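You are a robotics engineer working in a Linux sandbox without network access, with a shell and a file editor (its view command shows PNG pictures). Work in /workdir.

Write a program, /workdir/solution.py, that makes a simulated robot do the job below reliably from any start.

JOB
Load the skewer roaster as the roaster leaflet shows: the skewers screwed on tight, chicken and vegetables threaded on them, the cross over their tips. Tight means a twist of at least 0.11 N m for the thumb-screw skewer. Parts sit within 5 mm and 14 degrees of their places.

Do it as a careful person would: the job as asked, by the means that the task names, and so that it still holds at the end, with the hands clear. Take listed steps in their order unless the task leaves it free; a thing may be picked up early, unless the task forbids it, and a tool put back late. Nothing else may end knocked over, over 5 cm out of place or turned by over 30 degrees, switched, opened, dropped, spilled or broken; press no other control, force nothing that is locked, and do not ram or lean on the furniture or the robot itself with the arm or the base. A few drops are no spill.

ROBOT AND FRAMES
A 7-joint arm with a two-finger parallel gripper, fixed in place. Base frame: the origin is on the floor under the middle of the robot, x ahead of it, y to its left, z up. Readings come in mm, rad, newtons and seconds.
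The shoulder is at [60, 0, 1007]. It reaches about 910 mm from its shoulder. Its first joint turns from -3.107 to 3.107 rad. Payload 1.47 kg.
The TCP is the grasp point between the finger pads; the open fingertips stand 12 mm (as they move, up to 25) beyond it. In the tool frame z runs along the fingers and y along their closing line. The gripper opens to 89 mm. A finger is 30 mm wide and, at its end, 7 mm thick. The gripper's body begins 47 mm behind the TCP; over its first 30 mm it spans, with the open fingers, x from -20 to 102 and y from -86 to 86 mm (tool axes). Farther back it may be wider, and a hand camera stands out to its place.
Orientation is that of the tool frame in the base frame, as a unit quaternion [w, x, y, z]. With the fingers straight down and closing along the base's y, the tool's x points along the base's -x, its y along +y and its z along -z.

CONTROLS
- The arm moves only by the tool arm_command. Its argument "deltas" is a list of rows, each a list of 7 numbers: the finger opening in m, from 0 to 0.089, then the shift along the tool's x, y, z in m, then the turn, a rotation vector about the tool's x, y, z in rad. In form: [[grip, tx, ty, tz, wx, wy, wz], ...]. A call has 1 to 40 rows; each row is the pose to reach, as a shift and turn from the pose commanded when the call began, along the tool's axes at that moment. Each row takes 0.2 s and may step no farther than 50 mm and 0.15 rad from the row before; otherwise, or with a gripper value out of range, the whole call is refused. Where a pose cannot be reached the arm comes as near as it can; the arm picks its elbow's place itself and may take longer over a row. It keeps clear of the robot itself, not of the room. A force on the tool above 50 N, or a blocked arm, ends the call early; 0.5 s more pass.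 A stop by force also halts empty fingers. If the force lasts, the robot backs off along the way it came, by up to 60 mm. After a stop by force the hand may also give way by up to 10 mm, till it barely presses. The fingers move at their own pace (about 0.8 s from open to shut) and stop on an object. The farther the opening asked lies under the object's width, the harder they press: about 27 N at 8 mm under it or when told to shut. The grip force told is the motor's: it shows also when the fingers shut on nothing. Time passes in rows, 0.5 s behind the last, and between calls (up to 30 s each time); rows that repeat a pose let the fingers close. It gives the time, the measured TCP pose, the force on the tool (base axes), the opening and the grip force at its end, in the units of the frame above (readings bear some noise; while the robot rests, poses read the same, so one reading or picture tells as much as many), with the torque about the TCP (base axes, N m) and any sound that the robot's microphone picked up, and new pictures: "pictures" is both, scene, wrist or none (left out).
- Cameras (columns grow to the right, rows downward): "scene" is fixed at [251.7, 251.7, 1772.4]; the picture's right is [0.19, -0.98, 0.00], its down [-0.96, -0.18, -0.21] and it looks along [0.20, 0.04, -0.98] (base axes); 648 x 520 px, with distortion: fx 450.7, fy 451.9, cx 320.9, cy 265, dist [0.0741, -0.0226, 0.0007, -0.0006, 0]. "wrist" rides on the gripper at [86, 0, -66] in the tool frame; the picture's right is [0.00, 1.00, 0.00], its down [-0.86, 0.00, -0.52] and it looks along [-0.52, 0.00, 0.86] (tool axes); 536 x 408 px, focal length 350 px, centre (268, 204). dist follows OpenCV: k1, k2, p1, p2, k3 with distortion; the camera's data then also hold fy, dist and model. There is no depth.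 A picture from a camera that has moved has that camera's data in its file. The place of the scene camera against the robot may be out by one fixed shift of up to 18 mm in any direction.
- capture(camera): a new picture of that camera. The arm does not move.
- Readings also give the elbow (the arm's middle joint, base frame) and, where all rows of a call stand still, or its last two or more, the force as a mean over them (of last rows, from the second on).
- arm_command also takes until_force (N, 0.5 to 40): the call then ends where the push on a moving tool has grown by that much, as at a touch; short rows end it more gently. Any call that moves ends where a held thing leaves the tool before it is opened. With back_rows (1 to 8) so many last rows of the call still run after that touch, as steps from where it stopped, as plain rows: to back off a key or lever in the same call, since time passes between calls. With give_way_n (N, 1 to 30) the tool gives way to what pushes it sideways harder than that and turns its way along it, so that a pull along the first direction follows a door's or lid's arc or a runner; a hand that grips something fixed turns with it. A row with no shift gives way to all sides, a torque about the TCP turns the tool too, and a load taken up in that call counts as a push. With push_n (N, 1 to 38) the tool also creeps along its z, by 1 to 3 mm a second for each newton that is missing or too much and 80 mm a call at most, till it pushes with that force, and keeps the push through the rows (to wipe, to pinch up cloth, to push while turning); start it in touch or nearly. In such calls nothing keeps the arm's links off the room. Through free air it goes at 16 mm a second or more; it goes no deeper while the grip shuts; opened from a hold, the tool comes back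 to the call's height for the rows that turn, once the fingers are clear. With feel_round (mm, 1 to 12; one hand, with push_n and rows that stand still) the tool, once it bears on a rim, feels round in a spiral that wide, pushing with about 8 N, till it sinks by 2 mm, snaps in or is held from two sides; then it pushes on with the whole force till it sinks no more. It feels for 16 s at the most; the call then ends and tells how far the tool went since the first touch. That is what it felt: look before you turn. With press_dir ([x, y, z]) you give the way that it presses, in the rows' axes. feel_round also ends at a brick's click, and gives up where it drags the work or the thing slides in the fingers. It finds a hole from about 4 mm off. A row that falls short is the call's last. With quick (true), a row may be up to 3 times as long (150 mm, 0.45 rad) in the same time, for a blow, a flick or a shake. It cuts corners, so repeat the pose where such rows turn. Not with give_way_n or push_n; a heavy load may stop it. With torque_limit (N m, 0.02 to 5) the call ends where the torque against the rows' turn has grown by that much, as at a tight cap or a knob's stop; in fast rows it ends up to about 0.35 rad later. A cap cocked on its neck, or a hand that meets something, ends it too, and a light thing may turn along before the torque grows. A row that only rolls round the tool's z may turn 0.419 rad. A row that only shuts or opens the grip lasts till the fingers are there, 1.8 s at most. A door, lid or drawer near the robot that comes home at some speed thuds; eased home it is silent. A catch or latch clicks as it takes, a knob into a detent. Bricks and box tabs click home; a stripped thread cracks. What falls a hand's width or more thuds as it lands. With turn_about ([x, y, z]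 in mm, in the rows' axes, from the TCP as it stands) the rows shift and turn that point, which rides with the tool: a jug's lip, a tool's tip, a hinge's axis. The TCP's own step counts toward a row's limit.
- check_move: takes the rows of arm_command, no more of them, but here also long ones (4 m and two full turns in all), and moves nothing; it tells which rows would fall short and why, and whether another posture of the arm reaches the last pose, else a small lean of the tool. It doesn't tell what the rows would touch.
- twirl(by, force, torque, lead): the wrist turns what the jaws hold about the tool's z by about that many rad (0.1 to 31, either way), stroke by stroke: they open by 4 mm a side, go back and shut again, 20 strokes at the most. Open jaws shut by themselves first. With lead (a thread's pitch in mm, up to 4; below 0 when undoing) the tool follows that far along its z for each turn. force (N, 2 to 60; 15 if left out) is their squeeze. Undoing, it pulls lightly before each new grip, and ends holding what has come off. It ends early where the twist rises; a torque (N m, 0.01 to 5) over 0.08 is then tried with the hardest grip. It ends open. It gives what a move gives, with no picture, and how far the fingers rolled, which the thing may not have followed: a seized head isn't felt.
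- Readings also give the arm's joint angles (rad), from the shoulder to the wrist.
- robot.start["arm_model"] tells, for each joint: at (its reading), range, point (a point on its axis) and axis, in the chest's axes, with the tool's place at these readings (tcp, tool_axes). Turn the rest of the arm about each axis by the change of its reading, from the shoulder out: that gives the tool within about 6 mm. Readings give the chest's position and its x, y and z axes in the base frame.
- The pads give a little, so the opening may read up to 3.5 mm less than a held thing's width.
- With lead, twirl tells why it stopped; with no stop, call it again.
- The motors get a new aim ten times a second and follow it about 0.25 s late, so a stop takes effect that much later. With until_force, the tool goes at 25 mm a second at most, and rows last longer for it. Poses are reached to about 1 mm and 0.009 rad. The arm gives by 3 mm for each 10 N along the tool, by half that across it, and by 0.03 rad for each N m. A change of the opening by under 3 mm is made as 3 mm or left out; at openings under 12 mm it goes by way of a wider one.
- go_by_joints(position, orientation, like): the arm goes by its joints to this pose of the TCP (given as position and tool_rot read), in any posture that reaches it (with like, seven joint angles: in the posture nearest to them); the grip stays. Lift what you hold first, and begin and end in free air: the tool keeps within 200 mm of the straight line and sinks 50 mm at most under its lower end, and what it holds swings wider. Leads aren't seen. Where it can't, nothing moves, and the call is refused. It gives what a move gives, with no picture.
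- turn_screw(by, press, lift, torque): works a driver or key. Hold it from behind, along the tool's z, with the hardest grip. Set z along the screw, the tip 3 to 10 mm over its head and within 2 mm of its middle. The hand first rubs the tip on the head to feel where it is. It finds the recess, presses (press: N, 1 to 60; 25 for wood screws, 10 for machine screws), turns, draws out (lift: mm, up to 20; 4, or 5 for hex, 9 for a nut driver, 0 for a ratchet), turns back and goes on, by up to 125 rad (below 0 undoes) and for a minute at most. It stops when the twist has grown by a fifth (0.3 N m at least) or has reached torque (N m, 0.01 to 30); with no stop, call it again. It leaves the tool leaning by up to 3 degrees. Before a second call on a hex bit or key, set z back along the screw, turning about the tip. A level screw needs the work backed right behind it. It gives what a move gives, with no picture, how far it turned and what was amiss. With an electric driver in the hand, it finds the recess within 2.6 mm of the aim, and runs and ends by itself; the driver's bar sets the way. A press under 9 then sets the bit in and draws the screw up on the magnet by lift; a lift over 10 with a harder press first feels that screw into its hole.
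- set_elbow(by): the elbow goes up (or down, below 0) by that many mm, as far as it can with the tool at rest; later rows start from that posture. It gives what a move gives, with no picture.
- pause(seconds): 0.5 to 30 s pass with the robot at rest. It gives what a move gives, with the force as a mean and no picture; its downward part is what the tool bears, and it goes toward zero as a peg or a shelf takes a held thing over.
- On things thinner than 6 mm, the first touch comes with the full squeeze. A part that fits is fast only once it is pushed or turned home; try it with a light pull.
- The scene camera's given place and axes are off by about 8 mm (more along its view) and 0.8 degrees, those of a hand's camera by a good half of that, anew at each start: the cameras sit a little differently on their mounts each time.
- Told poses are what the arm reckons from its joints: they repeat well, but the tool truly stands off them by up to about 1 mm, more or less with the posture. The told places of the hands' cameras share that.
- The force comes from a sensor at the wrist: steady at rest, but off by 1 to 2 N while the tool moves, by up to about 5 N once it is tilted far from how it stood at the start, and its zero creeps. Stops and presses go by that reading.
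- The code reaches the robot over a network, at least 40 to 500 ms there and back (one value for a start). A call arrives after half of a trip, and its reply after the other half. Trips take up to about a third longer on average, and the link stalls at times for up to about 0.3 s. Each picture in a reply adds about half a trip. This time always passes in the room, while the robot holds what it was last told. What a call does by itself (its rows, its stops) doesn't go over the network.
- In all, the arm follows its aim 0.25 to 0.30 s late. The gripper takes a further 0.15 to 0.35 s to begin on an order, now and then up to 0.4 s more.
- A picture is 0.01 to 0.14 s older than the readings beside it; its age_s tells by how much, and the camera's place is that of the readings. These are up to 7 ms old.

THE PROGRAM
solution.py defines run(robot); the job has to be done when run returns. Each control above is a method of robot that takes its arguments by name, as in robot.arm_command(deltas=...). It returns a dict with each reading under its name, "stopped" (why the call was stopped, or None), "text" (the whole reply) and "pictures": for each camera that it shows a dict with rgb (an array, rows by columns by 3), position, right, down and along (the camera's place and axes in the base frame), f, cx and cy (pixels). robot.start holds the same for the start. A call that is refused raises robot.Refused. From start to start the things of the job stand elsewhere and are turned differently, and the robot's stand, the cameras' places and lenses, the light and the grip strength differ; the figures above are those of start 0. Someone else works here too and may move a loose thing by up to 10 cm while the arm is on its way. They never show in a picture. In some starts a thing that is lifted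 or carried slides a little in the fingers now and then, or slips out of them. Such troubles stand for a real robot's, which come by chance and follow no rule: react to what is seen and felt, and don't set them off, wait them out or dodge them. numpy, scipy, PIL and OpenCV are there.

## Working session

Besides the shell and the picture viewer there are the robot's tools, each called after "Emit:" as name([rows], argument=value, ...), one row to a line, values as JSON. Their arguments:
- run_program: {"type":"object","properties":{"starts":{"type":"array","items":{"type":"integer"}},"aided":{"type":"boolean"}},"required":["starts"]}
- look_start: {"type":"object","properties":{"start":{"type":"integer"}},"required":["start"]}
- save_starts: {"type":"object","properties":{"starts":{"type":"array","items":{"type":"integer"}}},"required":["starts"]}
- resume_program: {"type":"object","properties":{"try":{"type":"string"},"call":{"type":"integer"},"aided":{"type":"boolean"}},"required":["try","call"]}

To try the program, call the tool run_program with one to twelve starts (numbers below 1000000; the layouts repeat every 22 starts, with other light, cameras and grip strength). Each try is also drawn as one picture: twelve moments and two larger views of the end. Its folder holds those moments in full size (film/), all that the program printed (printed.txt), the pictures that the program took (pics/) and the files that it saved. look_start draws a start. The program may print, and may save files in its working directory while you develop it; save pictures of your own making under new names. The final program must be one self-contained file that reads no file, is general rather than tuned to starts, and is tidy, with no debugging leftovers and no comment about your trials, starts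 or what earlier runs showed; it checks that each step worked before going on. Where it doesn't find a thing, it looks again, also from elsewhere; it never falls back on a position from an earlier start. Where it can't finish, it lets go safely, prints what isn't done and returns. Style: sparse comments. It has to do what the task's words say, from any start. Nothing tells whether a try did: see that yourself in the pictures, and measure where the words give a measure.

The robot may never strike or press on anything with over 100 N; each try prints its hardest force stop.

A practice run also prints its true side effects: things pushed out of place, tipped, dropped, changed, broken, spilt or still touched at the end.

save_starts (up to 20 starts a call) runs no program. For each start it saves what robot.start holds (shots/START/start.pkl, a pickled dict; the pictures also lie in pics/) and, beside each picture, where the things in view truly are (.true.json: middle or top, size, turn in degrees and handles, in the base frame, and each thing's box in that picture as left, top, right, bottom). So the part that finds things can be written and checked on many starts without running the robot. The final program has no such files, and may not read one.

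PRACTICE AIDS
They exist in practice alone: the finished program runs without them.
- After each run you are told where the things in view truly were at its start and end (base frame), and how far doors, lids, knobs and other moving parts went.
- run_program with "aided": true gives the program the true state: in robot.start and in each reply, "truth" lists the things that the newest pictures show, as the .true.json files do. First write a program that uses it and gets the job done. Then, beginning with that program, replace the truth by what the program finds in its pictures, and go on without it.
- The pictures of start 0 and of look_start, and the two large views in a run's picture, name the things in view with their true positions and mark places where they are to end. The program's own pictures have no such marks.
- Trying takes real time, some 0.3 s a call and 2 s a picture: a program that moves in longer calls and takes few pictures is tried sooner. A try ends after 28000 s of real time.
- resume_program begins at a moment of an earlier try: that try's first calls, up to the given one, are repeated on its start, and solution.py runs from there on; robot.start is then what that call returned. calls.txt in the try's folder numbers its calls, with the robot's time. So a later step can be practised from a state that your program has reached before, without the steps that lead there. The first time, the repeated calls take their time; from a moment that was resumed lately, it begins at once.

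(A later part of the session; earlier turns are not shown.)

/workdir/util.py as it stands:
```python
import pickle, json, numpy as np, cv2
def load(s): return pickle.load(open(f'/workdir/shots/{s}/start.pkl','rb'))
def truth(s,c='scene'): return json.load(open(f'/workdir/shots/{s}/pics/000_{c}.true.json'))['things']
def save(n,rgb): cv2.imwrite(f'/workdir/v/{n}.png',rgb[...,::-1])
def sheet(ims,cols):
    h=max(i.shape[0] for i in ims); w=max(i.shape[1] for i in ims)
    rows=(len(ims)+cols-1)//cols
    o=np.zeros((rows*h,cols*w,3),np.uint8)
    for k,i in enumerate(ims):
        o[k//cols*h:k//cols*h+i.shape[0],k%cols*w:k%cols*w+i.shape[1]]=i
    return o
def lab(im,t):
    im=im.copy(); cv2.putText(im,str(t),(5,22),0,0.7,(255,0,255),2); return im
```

Emit:
run_program(starts=[124,125,126,127,128,129,130,131,132,133,134,135], aided=false)

```text
start 124: the program ran to its end; ended at 1449 s after 487 calls; force stops 0; side effects: none; picture: runs/040_start124/film.png
truly, at the start (base frame, mm): spiced chicken chunk middle [553.0, 165.0, 758.0], turned -90.0 degrees; spiced chicken chunk middle [702.0, 100.0, 754.0], turned 65.0 degrees; red pepper chunk middle [553.0, 15.0, 752.0], turned -90.0 degrees; spiced chicken chunk middle [493.0, 252.0, 754.0], turned 84.0 degrees; spiced chicken chunk middle [515.0, 81.0, 758.0], turned -102.0 degrees; courgette round middle [413.0, 15.0, 752.0], turned -70.0 degrees; spiced chicken chunk middle [420.0, 247.0, 754.0], turned -175.0 degrees; spiced chicken chunk middle [413.0, 90.0, 758.0], turned 0.0 degrees; courgette round middle [343.0, 15.0, 752.0], turned -50.0 degrees; spiced chicken chunk middle [442.0, 151.0, 758.0], turned 25.0 degrees; spiced chicken chunk middle [325.0, 89.0, 758.0],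 turned -82.0 degrees; red pepper chunk middle [483.0, 15.0, 752.0], turned -30.0 degrees; top cross middle [498.0, -419.0, 761.0], turned -94.0 degrees; thumb-screw skewer middle [329.0, -356.0, 800.0], turned -94.0 degrees; thumb-screw skewer middle [322.0, -456.0, 800.0], turned -94.0 degrees; thumb-screw skewer middle [397.0, -361.0, 800.0], turned -94.0 degrees
truly, at the end (base frame, mm): spiced chicken chunk middle [489.0, -130.0, 827.0], turned -89.0 degrees; spiced chicken chunk middle [489.0, -210.0, 827.0], turned -87.0 degrees; red pepper chunk middle [409.0, -210.0, 805.0], turned -91.0 degrees; spiced chicken chunk middle [408.0, -210.0, 827.0], turned 88.0 degrees; spiced chicken chunk middle [488.0, -129.0, 783.0], turned -91.0 degrees; courgette round middle [408.0, -130.0, 805.0], turned -111.0 degrees; spiced chicken chunk middle [408.0, -130.0, 827.0], turned -179.0 degrees; spiced chicken chunk middle [409.0, -210.0, 783.0], turned -87.0 degrees; courgette round middle [488.0, -209.0, 805.0], turned -57.0 degrees; spiced chicken chunk middle [488.0, -209.0, 783.0], turned -5.0 degrees; spiced chicken chunk middle [408.0, -130.0, 783.0], turned -91.0 degrees; red pepper chunk middle [487.0, -129.0, 805.0], turned 1.0 degrees; top cross middle [448.0, -170.0, 858.0], turned -90.0 degrees; thumb-screw skewer middle [408.0, -129.0, 807.0], turned 96.0 degrees; thumb-screw skewer middle [408.0, -209.0, 807.0], turned 75.0 degrees; thumb-screw skewer middle [488.0, -129.0, 807.0], turned 77.0 degrees
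The roaster is loaded.

start 125: the program ran to its end; ended at 1300 s after 494 calls; force stops 0; side effects: none; picture: runs/040_start125/film.png
truly, at the start (base frame, mm): spiced chicken chunk middle [553.0, 115.0, 758.0], turned -90.0 degrees; spiced chicken chunk middle [662.0, 69.0, 754.0], turned -143.0 degrees; red pepper chunk middle [553.0, -35.0, 752.0], turned -90.0 degrees; spiced chicken chunk middle [483.0, 115.0, 758.0], turned -65.0 degrees; spiced chicken chunk middle [483.0, 40.0, 758.0], turned -25.0 degrees; courgette round middle [415.0, -24.0, 752.0], turned 86.0 degrees; spiced chicken chunk middle [412.0, 203.0, 754.0], turned 52.0 degrees; spiced chicken chunk middle [413.0, 40.0, 758.0], turned 0.0 degrees; courgette round middle [343.0, -35.0, 752.0], turned -50.0 degrees; spiced chicken chunk middle [424.0, 128.0, 758.0], turned -8.0 degrees; spiced chicken chunk middle [341.0, 51.0, 758.0], turned -69.0 degrees; red pepper chunk middle [496.0, -57.0, 752.0], turned 166.0 degrees; top cross middle [497.0, -486.0, 761.0], turned -95.0 degrees; thumb-screw skewer middle [330.0, -420.0, 800.0], turned -95.0 degrees; thumb-screw skewer middle [320.0, -520.0, 800.0], turned -95.0 degrees; thumb-screw skewer middle [397.0, -426.0, 800.0], turned -95.0 degrees
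truly, at the end (base frame, mm): spiced chicken chunk middle [487.0, -179.0, 827.0], turned -93.0 degrees; spiced chicken chunk middle [406.0, -259.0, 827.0], turned 177.0 degrees; red pepper chunk middle [406.0, -258.0, 805.0], turned -93.0 degrees; spiced chicken chunk middle [486.0, -258.0, 783.0], turned -92.0 degrees; spiced chicken chunk middle [406.0, -178.0, 783.0], turned -3.0 degrees; courgette round middle [406.0, -179.0, 805.0], turned 71.0 degrees; spiced chicken chunk middle [486.0, -259.0, 827.0], turned 3.0 degrees; spiced chicken chunk middle [486.0, -178.0, 783.0], turned 9.0 degrees; courgette round middle [486.0, -258.0, 805.0], turned -84.0 degrees; spiced chicken chunk middle [406.0, -179.0, 827.0], turned 5.0 degrees; spiced chicken chunk middle [406.0, -258.0, 783.0], turned -90.0 degrees; red pepper chunk middle [487.0, -179.0, 805.0], turned 177.0 degrees; top cross middle [445.0, -219.0, 858.0], turned -90.0 degrees; thumb-screw skewer middle [406.0, -178.0, 807.0], turned 79.0 degrees; thumb-screw skewer middle [406.0, -258.0, 807.0], turned 63.0 degrees; thumb-screw skewer middle [486.0, -179.0, 807.0], turned 70.0 degrees
The roaster is loaded.

start 126: the program ran to its end; ended at 1280 s after 507 calls; force stops 0; side effects: none; picture: runs/040_start126/film.png
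truly, at the start (base frame, mm): spiced chicken chunk middle [238.0, 539.0, 758.0], turned 122.0 degrees; spiced chicken chunk middle [381.0, 601.0, 754.0], turned 162.0 degrees; red pepper chunk middle [381.0, 470.0, 752.0], turned -42.0 degrees; spiced chicken chunk middle [247.0, 674.0, 754.0], turned -138.0 degrees; spiced chicken chunk middle [279.0, 469.0, 758.0], turned 23.0 degrees; courgette round middle [288.0, 367.0, 752.0], turned -22.0 degrees; spiced chicken chunk middle [119.0, 537.0, 754.0], turned 45.0 degrees; spiced chicken chunk middle [232.0, 417.0, 758.0], turned 48.0 degrees; courgette round middle [241.0, 315.0, 752.0], turned -2.0 degrees; spiced chicken chunk middle [172.0, 590.0, 754.0], turned 21.0 degrees; spiced chicken chunk middle [185.0, 365.0, 758.0], turned 73.0 degrees; red pepper chunk middle [334.0, 418.0, 752.0], turned 18.0 degrees; top cross middle [648.0, 116.0, 761.0], turned -45.0 degrees; thumb-screw skewer middle [490.0, 29.0, 800.0], turned -45.0 degrees; thumb-screw skewer middle [561.0, -41.0, 800.0], turned -45.0 degrees; thumb-screw skewer middle [538.0, 77.0, 800.0], turned -45.0 degrees
truly, at the end (base frame, mm): spiced chicken chunk middle [436.0, 323.0, 827.0], turned 134.0 degrees; spiced chicken chunk middle [493.0, 267.0, 783.0], turned 139.0 degrees; red pepper chunk middle [436.0, 210.0, 805.0], turned -50.0 degrees; spiced chicken chunk middle [494.0, 266.0, 827.0], turned -136.0 degrees; spiced chicken chunk middle [436.0, 210.0, 783.0], turned 45.0 degrees; courgette round middle [380.0, 267.0, 805.0], turned -40.0 degrees; spiced chicken chunk middle [436.0, 210.0, 827.0], turned 47.0 degrees; spiced chicken chunk middle [437.0, 323.0, 783.0], turned 53.0 degrees; courgette round middle [493.0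, 266.0, 805.0], turned -25.0 degrees; spiced chicken chunk middle [380.0, 268.0, 827.0], turned -46.0 degrees; spiced chicken chunk middle [380.0, 267.0, 783.0], turned 47.0 degrees; red pepper chunk middle [437.0, 323.0, 805.0], turned 35.0 degrees; top cross middle [436.0, 266.0, 858.0], turned -46.0 degrees; thumb-screw skewer middle [380.0, 267.0, 807.0], turned 138.0 degrees; thumb-screw skewer middle [436.0, 210.0, 807.0], turned 127.0 degrees; thumb-screw skewer middle [437.0, 323.0, 807.0], turned 124.0 degrees
The roaster is loaded.

start 127: the program ran to its end; ended at 1243 s after 505 calls; force stops 0; side effects: none; picture: runs/040_start127/film.png
truly, at the start (base frame, mm): spiced chicken chunk middle [166.0, 590.0, 754.0], turned -46.0 degrees; spiced chicken chunk middle [382.0, 629.0, 754.0], turned 112.0 degrees; red pepper chunk middle [346.0, 506.0, 752.0], turned 56.0 degrees; spiced chicken chunk middle [273.0, 607.0, 758.0], turned -178.0 degrees; spiced chicken chunk middle [278.0, 476.0, 758.0], turned 20.0 degrees; courgette round middle [303.0, 361.0, 752.0], turned -50.0 degrees; spiced chicken chunk middle [196.0, 479.0, 758.0], turned 133.0 degrees; spiced chicken chunk middle [250.0, 403.0, 758.0], turned -85.0 degrees; courgette round middle [220.0, 308.0, 752.0], turned -140.0 degrees; spiced chicken chunk middle [41.0, 465.0, 754.0], turned -123.0 degrees; spiced chicken chunk middle [179.0, 377.0, 758.0], turned 70.0 degrees; red pepper chunk middle [346.0, 426.0, 752.0], turned 46.0 degrees; top cross middle [656.0, 97.0, 761.0], turned 145.0 degrees; thumb-screw skewer middle [490.0, 33.0, 800.0], turned -42.0 degrees; thumb-screw skewer middle [564.0, -33.0, 800.0], turned -42.0 degrees; thumb-screw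 skewer middle [535.0, 84.0, 800.0], turned -42.0 degrees
truly, at the end (base frame, mm): spiced chicken chunk middle [434.0, 322.0, 827.0], turned -46.0 degrees; spiced chicken chunk middle [378.0, 266.0, 827.0], turned 43.0 degrees; red pepper chunk middle [434.0, 210.0, 805.0], turned -52.0 degrees; spiced chicken chunk middle [491.0, 266.0, 827.0], turned 131.0 degrees; spiced chicken chunk middle [378.0, 267.0, 783.0], turned -43.0 degrees; courgette round middle [491.0, 266.0, 805.0], turned -104.0 degrees; spiced chicken chunk middle [433.0, 209.0, 783.0], turned 136.0 degrees; spiced chicken chunk middle [491.0, 266.0, 783.0], turned -138.0 degrees; courgette round middle [378.0, 266.0, 805.0], turned 172.0 degrees; spiced chicken chunk middle [435.0, 210.0, 827.0], turned -134.0 degrees; spiced chicken chunk middle [435.0, 323.0, 783.0], turned 45.0 degrees; red pepper chunk middle [435.0, 323.0, 805.0], turned 44.0 degrees; top cross middle [433.0, 265.0, 858.0], turned 134.0 degrees; thumb-screw skewer middle [378.0, 266.0, 807.0], turned 141.0 degrees; thumb-screw skewer middle [434.0, 210.0, 807.0], turned 137.0 degrees; thumb-screw skewer middle [434.0, 323.0, 807.0], turned 132.0 degrees
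The roaster is loaded.

start 128: the program ran to its end; ended at 1268 s after 481 calls; force stops 0; side effects: none; picture: runs/040_start128/film.png
truly, at the start (base frame, mm): spiced chicken chunk middle [507.0, 204.0, 754.0], turned 7.0 degrees; spiced chicken chunk middle [658.0, 147.0, 754.0], turned -43.0 degrees; red pepper chunk middle [553.0, -35.0, 752.0], turned -90.0 degrees; spiced chicken chunk middle [561.0, 124.0, 758.0], turned -114.0 degrees; spiced chicken chunk middle [483.0, 40.0, 758.0], turned -25.0 degrees; courgette round middle [413.0, -35.0, 752.0], turned -70.0 degrees; spiced chicken chunk middle [401.0, 109.0, 758.0], turned -174.0 degrees; spiced chicken chunk middle [413.0, 40.0, 758.0], turned 0.0 degrees; courgette round middle [343.0, -35.0, 752.0], turned -50.0 degrees; spiced chicken chunk middle [491.0, 138.0, 758.0], turned 58.0 degrees; spiced chicken chunk middle [343.0, 40.0, 758.0], turned 25.0 degrees; red pepper chunk middle [483.0, -35.0, 752.0], turned -30.0 degrees; top cross middle [496.0, -467.0, 761.0], turned -92.0 degrees; thumb-screw skewer middle [325.0, -412.0, 800.0], turned -92.0 degrees; thumb-screw skewer middle [322.0, -511.0, 800.0], turned -92.0 degrees; thumb-screw skewer middle [393.0, -414.0, 800.0], turned -92.0 degrees
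truly, at the end (base frame, mm): spiced chicken chunk middle [408.0, -258.0, 827.0], turned 1.0 degrees; spiced chicken chunk middle [487.0, -258.0, 827.0], turned -180.0 degrees; red pepper chunk middle [408.0, -258.0, 805.0], turned -90.0 degrees; spiced chicken chunk middle [488.0, -178.0, 827.0], turned -90.0 degrees; spiced chicken chunk middle [408.0, -178.0, 783.0], turned 5.0 degrees; courgette round middle [408.0, -178.0, 805.0], turned -106.0 degrees; spiced chicken chunk middle [488.0, -258.0, 783.0], turned -179.0 degrees; spiced chicken chunk middle [488.0, -178.0, 783.0], turned 4.0 degrees; courgette round middle [487.0, -258.0, 805.0], turned -64.0 degrees; spiced chicken chunk middle [408.0, -178.0, 827.0], turned 1.0 degrees; spiced chicken chunk middle [408.0, -258.0, 783.0], turned 5.0 degrees; red pepper chunk middle [489.0, -178.0, 805.0], turned 1.0 degrees; top cross middle [448.0, -218.0, 858.0], turned -89.0 degrees; thumb-screw skewer middle [408.0, -178.0, 807.0], turned 82.0 degrees; thumb-screw skewer middle [408.0, -258.0, 807.0], turned 73.0 degrees; thumb-screw skewer middle [488.0, -178.0, 807.0], turned 74.0 degrees
The roaster is loaded.

start 129: the program ran to its end; ended at 1701 s after 647 calls; force stops 0; side effects: none; picture: runs/040_start129/film.png
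truly, at the start (base frame, mm): spiced chicken chunk middle [202.0, 585.0, 758.0], turned 152.0 degrees; spiced chicken chunk middle [363.0, 631.0, 758.0], turned -5.0 degrees; red pepper chunk middle [416.0, 578.0, 752.0], turned -45.0 degrees; spiced chicken chunk middle [272.0, 641.0, 758.0], turned 40.0 degrees; spiced chicken chunk middle [313.0, 582.0, 758.0], turned 20.0 degrees; courgette round middle [317.0, 479.0, 752.0], turned -25.0 degrees; spiced chicken chunk middle [226.0, 727.0, 754.0], turned -64.0 degrees; spiced chicken chunk middle [248.0, 523.0, 758.0], turned -9.0 degrees; courgette round middle [261.0, 422.0, 752.0], turned 94.0 degrees; spiced chicken chunk middle [88.0, 577.0, 754.0], turned -29.0 degrees; spiced chicken chunk middle [208.0, 468.0, 758.0], turned -167.0 degrees; red pepper chunk middle [366.0, 529.0, 752.0], turned 15.0 degrees; top cross middle [677.0, 252.0, 761.0], turned -44.0 degrees; thumb-screw skewer middle [521.0, 161.0, 800.0], turned -44.0 degrees; thumb-screw skewer middle [594.0, 92.0, 800.0], turned -44.0 degrees; thumb-screw skewer middle [568.0, 210.0, 800.0], turned -44.0 degrees
truly, at the end (base frame, mm): spiced chicken chunk middle [527.0, 374.0, 827.0], turned 136.0 degrees; spiced chicken chunk middle [414.0, 373.0, 783.0], turned -41.0 degrees; red pepper chunk middle [470.0, 317.0, 805.0], turned -43.0 degrees; spiced chicken chunk middle [471.0, 430.0, 827.0], turned 48.0 degrees; spiced chicken chunk middle [471.0, 430.0, 783.0], turned -45.0 degrees; courgette round middle [527.0, 373.0, 805.0], turned -81.0 degrees; spiced chicken chunk middle [471.0, 317.0, 827.0], turned -131.0 degrees; spiced chicken chunk middle [527.0, 373.0, 783.0], turned -42.0 degrees; courgette round middle [414.0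, 374.0, 805.0], turned 30.0 degrees; spiced chicken chunk middle [414.0, 374.0, 827.0], turned -44.0 degrees; spiced chicken chunk middle [471.0, 317.0, 783.0], turned 138.0 degrees; red pepper chunk middle [471.0, 430.0, 805.0], turned 43.0 degrees; top cross middle [470.0, 374.0, 858.0], turned -45.0 degrees; thumb-screw skewer middle [414.0, 373.0, 807.0], turned 130.0 degrees; thumb-screw skewer middle [471.0, 317.0, 807.0], turned 127.0 degrees; thumb-screw skewer middle [471.0, 430.0, 807.0], turned 116.0 degrees
Trying again, since the arm was stopped: stopped in row 8: the held thing left the tool; the commanded pose is now the measured one.
Trying again, since the cross is not where it was.
Trying again, since the cross is not where it was.
Trying again, since the cross is not where it was.
Trying again, since the cross is not where it was.
Trying again, since the cross is not where it was.
Trying again, since the cross is not where it was.
The roaster is loaded.

start 130: the program ran to its end; ended at 1545 s after 557 calls; force stops 0; side effects: none; picture: runs/040_start130/film.png
truly, at the start (base frame, mm): spiced chicken chunk middle [219.0, 594.0, 758.0], turned 178.0 degrees; spiced chicken chunk middle [292.0, 561.0, 758.0], turned -5.0 degrees; red pepper chunk middle [345.0, 508.0, 752.0], turned -45.0 degrees; spiced chicken chunk middle [299.0, 645.0, 754.0], turned -143.0 degrees; spiced chicken chunk middle [268.0, 491.0, 758.0], turned -118.0 degrees; courgette round middle [246.0, 409.0, 752.0], turned -25.0 degrees; spiced chicken chunk middle [82.0, 455.0, 758.0], turned -148.0 degrees; spiced chicken chunk middle [193.0, 462.0, 758.0], turned 45.0 degrees; courgette round middle [210.0, 351.0, 752.0], turned 55.0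 degrees; spiced chicken chunk middle [111.0, 599.0, 754.0], turned 107.0 degrees; spiced chicken chunk middle [144.0, 412.0, 758.0], turned 70.0 degrees; red pepper chunk middle [322.0, 447.0, 752.0], turned 118.0 degrees; top cross middle [615.0, 157.0, 761.0], turned -42.0 degrees; thumb-screw skewer middle [463.0, 61.0, 800.0], turned -42.0 degrees; thumb-screw skewer middle [537.0, -6.0, 800.0], turned -42.0 degrees; thumb-screw skewer middle [508.0, 112.0, 800.0], turned -42.0 degrees
truly, at the end (base frame, mm): spiced chicken chunk middle [402.0, 360.0, 827.0], turned 134.0 degrees; spiced chicken chunk middle [458.0, 302.0, 783.0], turned -45.0 degrees; red pepper chunk middle [402.0, 246.0, 805.0], turned -45.0 degrees; spiced chicken chunk middle [402.0, 246.0, 827.0], turned -135.0 degrees; spiced chicken chunk middle [402.0, 359.0, 783.0], turned -140.0 degrees; courgette round middle [345.0, 303.0, 805.0], turned -56.0 degrees; spiced chicken chunk middle [344.0, 303.0, 827.0], turned 137.0 degrees; spiced chicken chunk middle [346.0, 303.0, 783.0], turned 54.0 degrees; courgette round middle [458.0, 303.0, 805.0], turned -10.0 degrees; spiced chicken chunk middle [457.0, 302.0, 827.0], turned 48.0 degrees; spiced chicken chunk middle [401.0, 246.0, 783.0], turned 44.0 degrees; red pepper chunk middle [401.0, 359.0, 805.0], turned 133.0 degrees; top cross middle [402.0, 303.0, 858.0], turned -45.0 degrees; thumb-screw skewer middle [402.0, 359.0, 807.0], turned 140.0 degrees; thumb-screw skewer middle [458.0, 302.0, 807.0], turned 138.0 degrees; thumb-screw skewer middle [345.0, 303.0, 807.0], turned 134.0 degrees
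Trying again, since the courgette has moved.
Trying again, since the arm was stopped: stopped in row 9: the held thing left the tool; the commanded pose is now the measured one.
The roaster is loaded.

start 131: the program ran to its end; ended at 1403 s after 490 calls; force stops 0; side effects: none; picture: runs/040_start131/film.png
truly, at the start (base frame, mm): spiced chicken chunk middle [600.0, 352.0, 754.0], turned 135.0 degrees; spiced chicken chunk middle [637.0, 222.0, 754.0], turned 76.0 degrees; red pepper chunk middle [553.0, 115.0, 752.0], turned -90.0 degrees; spiced chicken chunk middle [380.0, 354.0, 754.0], turned 164.0 degrees; spiced chicken chunk middle [483.0, 190.0, 758.0], turned -25.0 degrees; courgette round middle [413.0, 115.0, 752.0], turned -70.0 degrees; spiced chicken chunk middle [486.0, 354.0, 754.0], turned -40.0 degrees; spiced chicken chunk middle [413.0, 190.0, 758.0], turned 0.0 degrees; courgette round middle [343.0, 115.0, 752.0], turned -50.0 degrees; spiced chicken chunk middle [489.0, 255.0, 758.0], turned 164.0 degrees; spiced chicken chunk middle [343.0, 190.0, 758.0], turned 25.0 degrees; red pepper chunk middle [483.0, 115.0, 752.0], turned -30.0 degrees; top cross middle [506.0, -333.0, 761.0], turned -87.0 degrees; thumb-screw skewer middle [330.0, -294.0, 800.0], turned -87.0 degrees; thumb-screw skewer middle [337.0, -394.0, 800.0], turned -87.0 degrees; thumb-screw skewer middle [398.0, -290.0, 800.0], turned -87.0 degrees
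truly, at the end (base frame, mm): spiced chicken chunk middle [408.0, -111.0, 827.0], turned 89.0 degrees; spiced chicken chunk middle [488.0, -31.0, 827.0], turned 1.0 degrees; red pepper chunk middle [408.0, -110.0, 805.0], turned -179.0 degrees; spiced chicken chunk middle [488.0, -110.0, 827.0], turned 85.0 degrees; spiced chicken chunk middle [407.0, -111.0, 783.0], turned -86.0 degrees; courgette round middle [408.0, -31.0, 805.0], turned -96.0 degrees; spiced chicken chunk middle [408.0, -30.0, 827.0], turned -78.0 degrees; spiced chicken chunk middle [408.0, -30.0, 783.0], turned 3.0 degrees; courgette round middle [487.0, -110.0, 805.0], turned -52.0 degrees; spiced chicken chunk middle [488.0, -110.0, 783.0], turned 90.0 degrees; spiced chicken chunk middle [488.0, -31.0, 783.0], turned -2.0 degrees; red pepper chunk middle [488.0, -31.0, 805.0], turned 0.0 degrees; top cross middle [448.0, -71.0, 858.0], turned -90.0 degrees; thumb-screw skewer middle [488.0, -30.0, 807.0], turned 98.0 degrees; thumb-screw skewer middle [487.0, -110.0, 807.0], turned 107.0 degrees; thumb-screw skewer middle [408.0, -30.0, 807.0], turned 96.0 degrees
Trying again, since the chicken has moved.
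The roaster is loaded.

start 132: the program ran to its end; ended at 1376 s after 556 calls; force stops 0; side effects: none; picture: runs/040_start132/film.png
truly, at the start (base frame, mm): spiced chicken chunk middle [354.0, 585.0, 758.0], turned -64.0 degrees; spiced chicken chunk middle [513.0, 624.0, 754.0], turned -115.0 degrees; red pepper chunk middle [486.0, 508.0, 752.0], turned -45.0 degrees; spiced chicken chunk middle [199.0, 541.0, 754.0], turned 166.0 degrees; spiced chicken chunk middle [384.0, 511.0, 758.0], turned 20.0 degrees; courgette round middle [387.0, 409.0, 752.0], turned -25.0 degrees; spiced chicken chunk middle [291.0, 559.0, 758.0], turned 75.0 degrees; spiced chicken chunk middle [334.0, 462.0, 758.0], turned 45.0 degrees; courgette round middle [338.0, 359.0, 752.0], turned -5.0 degrees; spiced chicken chunk middle [232.0, 465.0, 758.0], turned 30.0 degrees; spiced chicken chunk middle [285.0, 429.0, 758.0], turned -19.0 degrees; red pepper chunk middle [453.0, 452.0, 752.0], turned 130.0 degrees; top cross middle [758.0, 157.0, 761.0], turned -41.0 degrees; thumb-screw skewer middle [608.0, 58.0, 800.0], turned -41.0 degrees; thumb-screw skewer middle [684.0, -7.0, 800.0], turned -41.0 degrees; thumb-screw skewer middle [652.0, 109.0, 800.0], turned -41.0 degrees
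truly, at the end (base frame, mm): spiced chicken chunk middle [598.0, 300.0, 827.0], turned -44.0 degrees; spiced chicken chunk middle [539.0, 245.0, 827.0], turned -136.0 degrees; red pepper chunk middle [540.0, 244.0, 805.0], turned -135.0 degrees; spiced chicken chunk middle [484.0, 302.0, 827.0], turned 124.0 degrees; spiced chicken chunk middle [542.0, 357.0, 783.0], turned 41.0 degrees; courgette round middle [598.0, 300.0, 805.0], turned -81.0 degrees; spiced chicken chunk middle [540.0, 245.0, 783.0], turned 56.0 degrees; spiced chicken chunk middle [598.0, 300.0, 783.0], turned 51.0 degrees; courgette round middle [485.0, 303.0, 805.0], turned -47.0 degrees; spiced chicken chunk middle [543.0, 358.0, 827.0], turned 51.0 degrees; spiced chicken chunk middle [484.0, 302.0, 783.0], turned 45.0 degrees; red pepper chunk middle [542.0, 358.0, 805.0], turned 131.0 degrees; top cross middle [541.0, 300.0, 858.0], turned -47.0 degrees; thumb-screw skewer middle [485.0, 302.0, 807.0], turned 136.0 degrees; thumb-screw skewer middle [540.0, 245.0, 807.0], turned 129.0 degrees; thumb-screw skewer middle [542.0, 358.0, 807.0], turned 126.0 degrees
Trying again, since the thread does not catch.
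Trying again, since the skewer is not where it was.
Trying again, since the arm was stopped: stopped in row 5: the held thing left the tool; the commanded pose is now the measured one.
The roaster is loaded.

start 133: the program ran to its end; ended at 1334 s after 518 calls; force stops 0; side effects: none; picture: runs/040_start133/film.png
truly, at the start (base frame, mm): spiced chicken chunk middle [553.0, 165.0, 758.0], turned -90.0 degrees; spiced chicken chunk middle [553.0, 90.0, 758.0], turned -50.0 degrees; red pepper chunk middle [717.0, 200.0, 748.0], turned -103.0 degrees; spiced chicken chunk middle [620.0, 106.0, 754.0], turned 162.0 degrees; spiced chicken chunk middle [483.0, 90.0, 758.0], turned -25.0 degrees; courgette round middle [411.0, 35.0, 752.0], turned 7.0 degrees; spiced chicken chunk middle [405.0, 245.0, 754.0], turned -81.0 degrees; spiced chicken chunk middle [413.0, 90.0, 758.0], turned 0.0 degrees; courgette round middle [323.0, 17.0, 752.0], turned 66.0 degrees; spiced chicken chunk middle [343.0, 192.0, 758.0], turned -115.0 degrees; spiced chicken chunk middle [343.0, 90.0, 758.0], turned 25.0 degrees; red pepper chunk middle [483.0, 0.0, 752.0], turned -79.0 degrees; top cross middle [506.0, -425.0, 761.0], turned -94.0 degrees; thumb-screw skewer middle [337.0, -362.0, 800.0], turned -94.0 degrees; thumb-screw skewer middle [330.0, -462.0, 800.0], turned -94.0 degrees; thumb-screw skewer middle [405.0, -367.0, 800.0], turned -94.0 degrees
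truly, at the end (base frame, mm): spiced chicken chunk middle [409.0, -128.0, 827.0], turned -90.0 degrees; spiced chicken chunk middle [408.0, -208.0, 783.0], turned -89.0 degrees; red pepper chunk middle [409.0, -208.0, 805.0], turned -88.0 degrees; spiced chicken chunk middle [488.0, -128.0, 827.0], turned -179.0 degrees; spiced chicken chunk middle [489.0, -128.0, 783.0], turned -1.0 degrees; courgette round middle [409.0, -128.0, 805.0], turned -52.0 degrees; spiced chicken chunk middle [489.0, -209.0, 827.0], turned -87.0 degrees; spiced chicken chunk middle [488.0, -209.0, 783.0], turned -84.0 degrees; courgette round middle [489.0, -208.0, 805.0], turned 7.0 degrees; spiced chicken chunk middle [408.0, -208.0, 827.0], turned 179.0 degrees; spiced chicken chunk middle [409.0, -128.0, 783.0], turned 2.0 degrees; red pepper chunk middle [488.0, -129.0, 805.0], turned -92.0 degrees; top cross middle [448.0, -168.0, 858.0], turned -90.0 degrees; thumb-screw skewer middle [408.0, -129.0, 807.0], turned 74.0 degrees; thumb-screw skewer middle [408.0, -209.0, 807.0], turned 79.0 degrees; thumb-screw skewer middle [488.0, -129.0, 807.0], turned 77.0 degrees
The roaster is loaded.

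start 134: the program ran to its end; ended at 1281 s after 480 calls; force stops 0; side effects: none; picture: runs/040_start134/film.png
truly, at the start (base frame, mm): spiced chicken chunk middle [472.0, 513.0, 758.0], turned 26.0 degrees; spiced chicken chunk middle [570.0, 598.0, 754.0], turned 91.0 degrees; red pepper chunk middle [557.0, 437.0, 752.0], turned -45.0 degrees; spiced chicken chunk middle [341.0, 447.0, 758.0], turned -165.0 degrees; spiced chicken chunk middle [455.0, 441.0, 758.0], turned 20.0 degrees; courgette round middle [458.0, 338.0, 752.0], turned -25.0 degrees; spiced chicken chunk middle [320.0, 525.0, 754.0], turned -159.0 degrees; spiced chicken chunk middle [405.0, 391.0, 758.0], turned 45.0 degrees; courgette round middle [409.0, 288.0, 752.0], turned -5.0 degrees; spiced chicken chunk middle [303.0, 395.0, 758.0], turned 30.0 degrees; spiced chicken chunk middle [356.0, 342.0, 758.0], turned 70.0 degrees; red pepper chunk middle [508.0, 387.0, 752.0], turned 15.0 degrees; top cross middle [832.0, 104.0, 761.0], turned -47.0 degrees; thumb-screw skewer middle [672.0, 22.0, 800.0], turned -47.0 degrees; thumb-screw skewer middle [740.0, -51.0, 800.0], turned -47.0 degrees; thumb-screw skewer middle [721.0, 68.0, 800.0], turned -47.0 degrees
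truly, at the end (base frame, mm): spiced chicken chunk middle [613.0, 175.0, 783.0], turned 46.0 degrees; spiced chicken chunk middle [614.0, 174.0, 827.0], turned 46.0 degrees; red pepper chunk middle [614.0, 175.0, 805.0], turned -43.0 degrees; spiced chicken chunk middle [614.0, 288.0, 827.0], turned -138.0 degrees; spiced chicken chunk middle [614.0, 288.0, 783.0], turned 58.0 degrees; courgette round middle [670.0, 232.0, 805.0], turned -29.0 degrees; spiced chicken chunk middle [556.0, 231.0, 827.0], turned -134.0 degrees; spiced chicken chunk middle [669.0, 231.0, 783.0], turned 55.0 degrees; courgette round middle [557.0, 231.0, 805.0], turned -9.0 degrees; spiced chicken chunk middle [670.0, 231.0, 827.0], turned 49.0 degrees; spiced chicken chunk middle [556.0, 231.0, 783.0], turned 44.0 degrees; red pepper chunk middle [614.0, 287.0, 805.0], turned 47.0 degrees; top cross middle [613.0, 231.0, 858.0], turned -45.0 degrees; thumb-screw skewer middle [613.0, 288.0, 807.0], turned 125.0 degrees; thumb-screw skewer middle [670.0, 231.0, 807.0], turned 118.0 degrees; thumb-screw skewer middle [557.0, 231.0, 807.0], turned 122.0 degrees
The roaster is loaded.

start 135: the program ran to its end; ended at 1360 s after 559 calls; force stops 0; side effects: none; picture: runs/040_start135/film.png
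truly, at the start (base frame, mm): spiced chicken chunk middle [273.0, 567.0, 758.0], turned -43.0 degrees; spiced chicken chunk middle [328.0, 516.0, 758.0], turned -3.0 degrees; red pepper chunk middle [383.0, 465.0, 752.0], turned -43.0 degrees; spiced chicken chunk middle [148.0, 419.0, 758.0], turned -103.0 degrees; spiced chicken chunk middle [281.0, 464.0, 758.0], turned 22.0 degrees; courgette round middle [289.0, 362.0, 752.0], turned -23.0 degrees; spiced chicken chunk middle [228.0, 657.0, 754.0], turned -87.0 degrees; spiced chicken chunk middle [233.0, 413.0, 758.0], turned 47.0 degrees; courgette round middle [241.0, 311.0, 752.0], turned -3.0 degrees; spiced chicken chunk middle [73.0, 499.0, 754.0], turned -101.0 degrees; spiced chicken chunk middle [186.0, 361.0, 758.0], turned 72.0 degrees; red pepper chunk middle [338.0, 427.0, 752.0], turned -6.0 degrees; top cross middle [657.0, 114.0, 761.0], turned -49.0 degrees; thumb-screw skewer middle [494.0, 37.0, 800.0], turned -49.0 degrees; thumb-screw skewer middle [560.0, -38.0, 800.0], turned -49.0 degrees; thumb-screw skewer middle [545.0, 82.0, 800.0], turned -49.0 degrees
truly, at the end (base frame, mm): spiced chicken chunk middle [436.0, 324.0, 827.0], turned -47.0 degrees; spiced chicken chunk middle [492.0, 267.0, 827.0], turned -137.0 degrees; red pepper chunk middle [436.0, 210.0, 805.0], turned -137.0 degrees; spiced chicken chunk middle [436.0, 210.0, 783.0], turned -140.0 degrees; spiced chicken chunk middle [379.0, 267.0, 783.0], turned 45.0 degrees; courgette round middle [493.0, 267.0, 805.0], turned -85.0 degrees; spiced chicken chunk middle [436.0, 209.0, 827.0], turned -135.0 degrees; spiced chicken chunk middle [493.0, 267.0, 783.0], turned 52.0 degrees; courgette round middle [379.0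, 268.0, 805.0], turned -28.0 degrees; spiced chicken chunk middle [380.0, 267.0, 827.0], turned -139.0 degrees; spiced chicken chunk middle [436.0, 323.0, 783.0], turned 45.0 degrees; red pepper chunk middle [436.0, 324.0, 805.0], turned -50.0 degrees; top cross middle [436.0, 266.0, 858.0], turned -45.0 degrees; thumb-screw skewer middle [379.0, 267.0, 807.0], turned 128.0 degrees; thumb-screw skewer middle [492.0, 266.0, 807.0], turned 126.0 degrees; thumb-screw skewer middle [436.0, 323.0, 807.0], turned 128.0 degrees
Trying again, since the skewer has swung in the fingers.
Trying again, since the arm was stopped: stopped in row 7: the held thing left the tool; the commanded pose is now the measured one.
The roaster is loaded.
```

```bash
cd /workdir; cmp solution.py final.py && echo same; cat t44.py; ls runs/040_start129 | head; ls runs/040_start129/film; ls runs/040_start129/pics | wc -l; tail -n 170 runs/040_start129/calls.txt | cut -c1-200 | head -90
```

```text
same
import cv2,numpy as np,sys
d=sys.argv[1]; ims=[]
for n in sys.argv[2:]:
    im=cv2.imread(f'runs/{d}/pics/{int(n):03d}_wrist.png'); cv2.putText(im,n,(5,25),0,0.8,(0,255,0),2); ims.append(im)
while len(ims)%3: ims.append(ims[0]*0)
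cv2.imwrite('v/t44.png',np.vstack([np.hstack(ims[i:i+3]) for i in range(0,len(ims),3)]))
calls.txt
film
film.png
pics
printed.txt
solution.py
00_0s.png
01_50s.png
02_117s.png
03_180s.png
04_256s.png
05_405s.png
06_574s.png
07_879s.png
08_1029s.png
09_1210s.png
10_1491s.png
11_1701s.png
510
478 1157.1 s arm_command
479 1158.8 s arm_command
480 1160.7 s arm_command
481 1162.5 s arm_command
482 1163.7 s arm_command
483 1166.6 s arm_command
484 1169.9 s arm_command
485 1173.5 s arm_command
486 1177.1 s arm_command
487 1178.9 s arm_command
488 1179.7 s arm_command
489 1181.5 s arm_command
490 1183.7 s arm_command
491 1185.3 s arm_command
492 1186.5 s arm_command
493 1188.3 s arm_command
494 1190.1 s arm_command
495 1192.6 s arm_command
496 1195.7 s arm_command
497 1198.8 s arm_command
498 1202.0 s arm_command
499 1205.9 s arm_command
500 1209.8 s arm_command
501 1217.8 s arm_command
502 1221.7 s arm_command
503 1225.6 s arm_command
504 1235.5 s arm_command
505 1239.3 s arm_command
506 1243.2 s arm_command
507 1251.1 s arm_command
508 1254.4 s arm_command
509 1257.3 s arm_command
510 1258.5 s arm_command
511 1260.1 s arm_command
512 1262.3 s arm_command
513 1264.8 s arm_command
514 1267.9 s arm_command
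515 1271.0 s arm_command
516 1275.8 s arm_command
517 1279.7 s arm_command
518 1283.5 s arm_command
519 1293.4 s arm_command
520 1297.3 s arm_command
521 1301.2 s arm_command
522 1308.8 s arm_command
523 1312.1 s arm_command
524 1313.3 s arm_command
525 1316.2 s arm_command
526 1317.4 s arm_command
527 1319.0 s arm_command
528 1320.2 s arm_command
529 1322.4 s arm_command
530 1324.8 s arm_command
531 1327.9 s arm_command
532 1331.0 s arm_command
533 1335.8 s arm_command
534 1339.7 s arm_command
535 1343.5 s arm_command
536 1352.6 s arm_command
537 1353.8 s arm_command
538 1357.7 s arm_command
539 1361.5 s arm_command
540 1369.6 s arm_command
541 1372.9 s arm_command
542 1375.9 s arm_command
543 1377.1 s arm_command
544 1378.7 s arm_command
545 1380.9 s arm_command
546 1383.4 s arm_command
547 1386.5 s arm_command
548 1389.5 s arm_command
549 1394.5 s arm_command
550 1398.4 s arm_command
551 1402.3 s arm_command
552 1412.1 s arm_command
553 1416.0 s arm_command
554 1419.9 s arm_command
555 1427.9 s arm_command
556 1431.1 s arm_command
557 1432.4 s arm_command
558 1435.3 s arm_command
559 1436.5 s arm_command
560 1438.1 s arm_command
561 1440.3 s arm_command
562 1442.8 s arm_command
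563 1444.1 s arm_command
564 1447.1 s arm_command
565 1450.2 s arm_command
566 1455.2 s arm_command
567 1456.4 s arm_command
```

View /workdir/runs/040_start129/film.png

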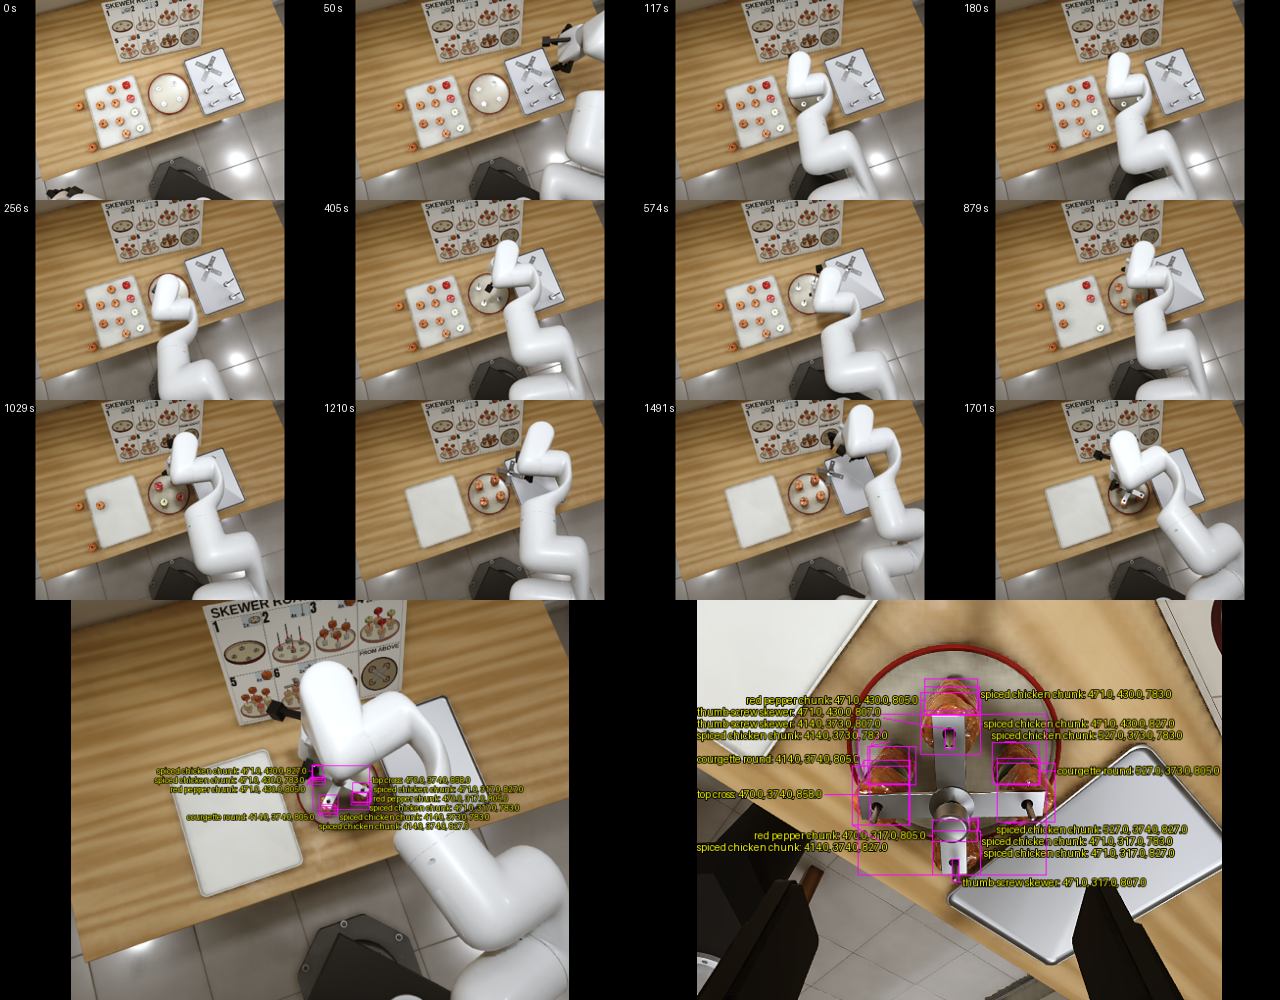

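```bash
cd /workdir; ls runs/040_start129/pics | grep png | tail -n 80 | tr '\n' ' '; cat dev.py | head -60; cat probe.py | head -40; cat res113.py exp_113.py
```

```text
586_wrist.png 587_wrist.png 588_wrist.png 589_wrist.png 590_wrist.png 592_wrist.png 593_wrist.png 594_wrist.png 595_wrist.png 596_wrist.png 597_wrist.png 601_wrist.png 602_wrist.png 603_wrist.png 604_wrist.png 605_wrist.png 606_wrist.png 607_wrist.png 608_wrist.png 609_wrist.png 611_wrist.png 612_wrist.png 613_wrist.png 614_wrist.png 618_wrist.png 619_wrist.png 620_wrist.png 621_wrist.png 622_wrist.png 623_wrist.png 624_wrist.png 625_wrist.png 626_wrist.png 627_wrist.png 628_wrist.png 629_wrist.png 630_wrist.png 631_wrist.png 632_wrist.png 634_wrist.png 638_wrist.png 639_wrist.png 640_wrist.png 641_wrist.png 642_wrist.png 643_wrist.png 644_wrist.png 645_wrist.png 649_wrist.png 650_wrist.png 651_wrist.png 652_wrist.png 657_wrist.png 658_wrist.png 660_wrist.png 661_wrist.png 665_wrist.png 666_wrist.png 667_wrist.png 668_wrist.png 669_wrist.png 670_wrist.png 671_wrist.png 672_wrist.png 673_wrist.png 674_wrist.png 675_wrist.png 676_wrist.png 677_wrist.png 678_wrist.png 681_wrist.png 690_wrist.png 691_wrist.png 692_wrist.png 695_wrist.png 697_wrist.png 698_wrist.png 705_wrist.png 706_wrist.png 707_wrist.png import pickle,numpy as np,cv2,time,glob
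from util import save,sheet,lab
np.set_printoptions(suppress=True,linewidth=200,precision=2)
exec(''.join(open(f).read() for f in sorted(glob.glob('/workdir/src/*.py'))))
def draw(view,edges,z=3,box=None):
    im=cv2.resize(view.rgb.astype(np.uint8),None,fx=z,fy=z,interpolation=cv2.INTER_CUBIC)
    U=[]
    for e in edges:
        uv=(view.project(e.points)+.5)*z-.5; sh=np.broadcast_to(e.shown,len(uv)); U.append(uv)
        for p,s in zip(uv,sh):
            if s: cv2.circle(im,(int(p[0]*8),int(p[1]*8)),8,(0,255,0),-1,cv2.LINE_AA,3)
    if box:
        U=np.concatenate(U); c=(U.min(0)+U.max(0))/2; im=cv2.getRectSubPix(im,box,tuple(map(float,c)))
    return im
def setup(d):
    T,L=pickle.load(open(f'/workdir/runs/{d}/log.pkl','rb')); m=Mount(L[0]); V=[View(l,m) for l in L]
    for v,l in zip(V,L): v.tag=l['tag']
    B=[v for v in V if v.tag=='base']; c=find_rim(B[0],740,B[0].tcp,200)[0]
    r=calibrate([B[i] for i in (0,1,2,4)],m,at(c,740)); return T,V,m,r
def readlog(d):
    L=[]; f=open(f'/workdir/runs/{d}/log.pkl','rb')
    while True:
        try: L.append(pickle.load(f))
        except EOFError: break
    for c in ('wrist','scene'):
        fs=sorted(glob.glob(f'/workdir/runs/{d}/pics/*_{c}.png'),key=lambda f:int(f.split('/')[-1].split('_')[0])); ls=[l for l in L if c in l['pictures']]
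        for l,f in zip(ls[::-1],fs[::-1]): l['pictures'][c]['file']=f
    return L
def full(d,l):
    l=dict(l); l['pictures']={c:dict(p,rgb=cv2.imread(p['file'])[...,::-1].copy()) for c,p in l['pictures'].items()}; return l
def data(d):
    L=readlog(d); m=Mount(L[0]); V=[]
    for l in L[1:]:
        if 'wrist' in l['pictures']:
            v=View(full(d,l),m); v.tag=l['tag']; v.n=l['n']; v.truth=l.get('truth'); V.append(v)
    B=[v for v in V if v.tag=='base'][:4]; c=find_rim(B[0],740,B[0].tcp,200)[0]
    r=calibrate(B,m,at(c,740)); T={}
    for l in L:
        for t in l.get('truth') or []: T[t['name'],tuple(t['centre'])]=t
    return list(T.values()),V,m,r
def note(*a): pass
def lastviews(d,L,m,lo,hi):
    """views of calls lo..hi, keeping the last of each redo group"""
    ls=[l for l in L[lo:hi+1] if 'wrist' in l['pictures']]
    keep=[l for l,k in zip(ls,ls[1:]+[None]) if k is None or np.linalg.norm(np.subtract(k['position'],l['position']))>8 or abs(np.dot(k['tool_rot'],l['tool_rot']))<0.999]
    V=[]
    for l in keep:
        v=View(full(d,l),m); v.n=l['n']; v.truth=l.get('truth'); V.append(v)
    return V
def marks(d,word): return [int(t.split()[0]) for t in open(f'/workdir/runs/{d}/log.txt') if word in t and t[0].isdigit()]
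def base(d):
    L=readlog(d); m=Mount(L[0]); n=marks(d,' dish Fit')[0]
    B=lastviews(d,L,m,1,n)[-4:]; c=find_rim(B[0],740,B[0].on_level(B[0].middle,740),130)[0]
    return L,m,calibrate(B,m,at(c,740))
def drops():
    cases=pickle.load(open('/workdir/drops.pkl','rb'))
    for c in cases:
        for v in c['V']+c['D']:
            v.rgb=v.rgb.astype(np.float32); r,g,b=v.rgb.transpose(2,0,1); v.red=(r-g)-0.7*np.abs(g-b); v.grey,v.bright=v.rgb.mean(2),np.minimum(v.rgb.max(2),140); v.free=v.free.astype(np.float32); v.unmasked=v.unmasked.astype(np.float32)
        yield c
def run(robot):
    s = robot.start
    print({k: s[k] for k in ("position", "tool_rot", "gripper_width", "force", "stopped") if k in s})
    r = robot.capture(camera="wrist")
    for t in r.get("truth") or []:
        if "skewer" in t["name"]:
            print({k: v for k, v in t.items() if k not in ("box", "name")})

import pickle
def job113(robot):
    s = pickle.load(open('/workdir/s113.pkl', 'rb'))
    robot.start = robot.arm_command(deltas=[[0.0 if robot.start['gripper_width'] < 8 else robot.start['gripper_width'] / 1000, 0, 0, 0, 0, 0, 0]], pictures='wrist')
    job = Job(robot); vars(job.arm.mount).update(s['mount']); job.dish, job.back, job.leaflet = s['dish'], s['back'], s['leaflet']
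    job.stock = [Thing(*t) for t in s['stock']]; job.things = [t for t in job.stock if t.kind != 'skewer']
    job.stacks = [[], ['skewer'], ['skewer'], ['skewer']]
    if job.arm.width < 8 and job.arm.width > 3:
        job.arm.opening = 0.0
        job.held = Held(Thing('skewer', np.array([560.5, -37.5, 743.5]), 0.0), job.arm.pose._replace(lean=0.0), np.array([0, 0, 99.0]))
    return job
def run(robot):
    job = job113(robot)
    if job.held:
        def once(kind): del job.fetch
        job.fetch = once
    else:
        job.dropped = Thing('skewer', job.dish[:3], 0.0); job.arm.grip(20.0); job.recover()
    try:
        for step in (job.screw_on, job.run_down, job.tighten): job.attempt(step, 0)
        print('done')
    except Trouble as e: print('stopped', e)
```

```bash
cd /workdir; ls runs/040_start129/pics | grep png | tail -n 175 | head -100 | tr '\n' ' '; echo; cat runs/040_start129/pics/600_wrist.json 2>/dev/null | head -30; cat runs/040_start129/pics/601_wrist.json
```

```text
398_wrist.png 401_wrist.png 402_wrist.png 410_wrist.png 411_wrist.png 412_wrist.png 413_wrist.png 414_wrist.png 417_wrist.png 419_wrist.png 427_wrist.png 428_wrist.png 429_wrist.png 430_wrist.png 431_wrist.png 432_wrist.png 435_wrist.png 437_wrist.png 444_wrist.png 445_wrist.png 446_wrist.png 447_wrist.png 448_wrist.png 450_wrist.png 453_wrist.png 455_wrist.png 456_wrist.png 464_wrist.png 465_wrist.png 466_wrist.png 467_wrist.png 468_wrist.png 471_wrist.png 473_wrist.png 475_wrist.png 482_wrist.png 483_wrist.png 484_wrist.png 485_wrist.png 486_wrist.png 487_wrist.png 490_wrist.png 492_wrist.png 499_wrist.png 501_wrist.png 502_wrist.png 503_wrist.png 504_wrist.png 507_wrist.png 509_wrist.png 516_wrist.png 517_wrist.png 518_wrist.png 519_wrist.png 520_wrist.png 523_wrist.png 525_wrist.png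 527_wrist.png 534_wrist.png 535_wrist.png 536_wrist.png 537_wrist.png 538_wrist.png 541_wrist.png 543_wrist.png 547_wrist.png 548_wrist.png 549_wrist.png 550_wrist.png 551_wrist.png 552_wrist.png 553_wrist.png 555_wrist.png 556_wrist.png 557_wrist.png 558_wrist.png 559_wrist.png 560_wrist.png 561_wrist.png 562_wrist.png 566_wrist.png 567_wrist.png 568_wrist.png 569_wrist.png 570_wrist.png 572_wrist.png 573_wrist.png 574_wrist.png 575_wrist.png 576_wrist.png 577_wrist.png 578_wrist.png 579_wrist.png 584_wrist.png 585_wrist.png 586_wrist.png 587_wrist.png 588_wrist.png 589_wrist.png 590_wrist.png 
{"position": [500.9, 464.5, 1126.8], "right": [0.9433, -0.3318, -0.0], "down": [-0.3221, -0.9159, 0.2394], "along": [-0.0795, -0.2259, -0.9709], "f": 349.6, "cx": 268.0, "cy": 204.0, "age_s": 0.042}
```

```bash
cd /workdir; python t44.py 040_start129 541 543 551 552 553 555 556 557 558 559 560 561
```

```text
(no output)
```

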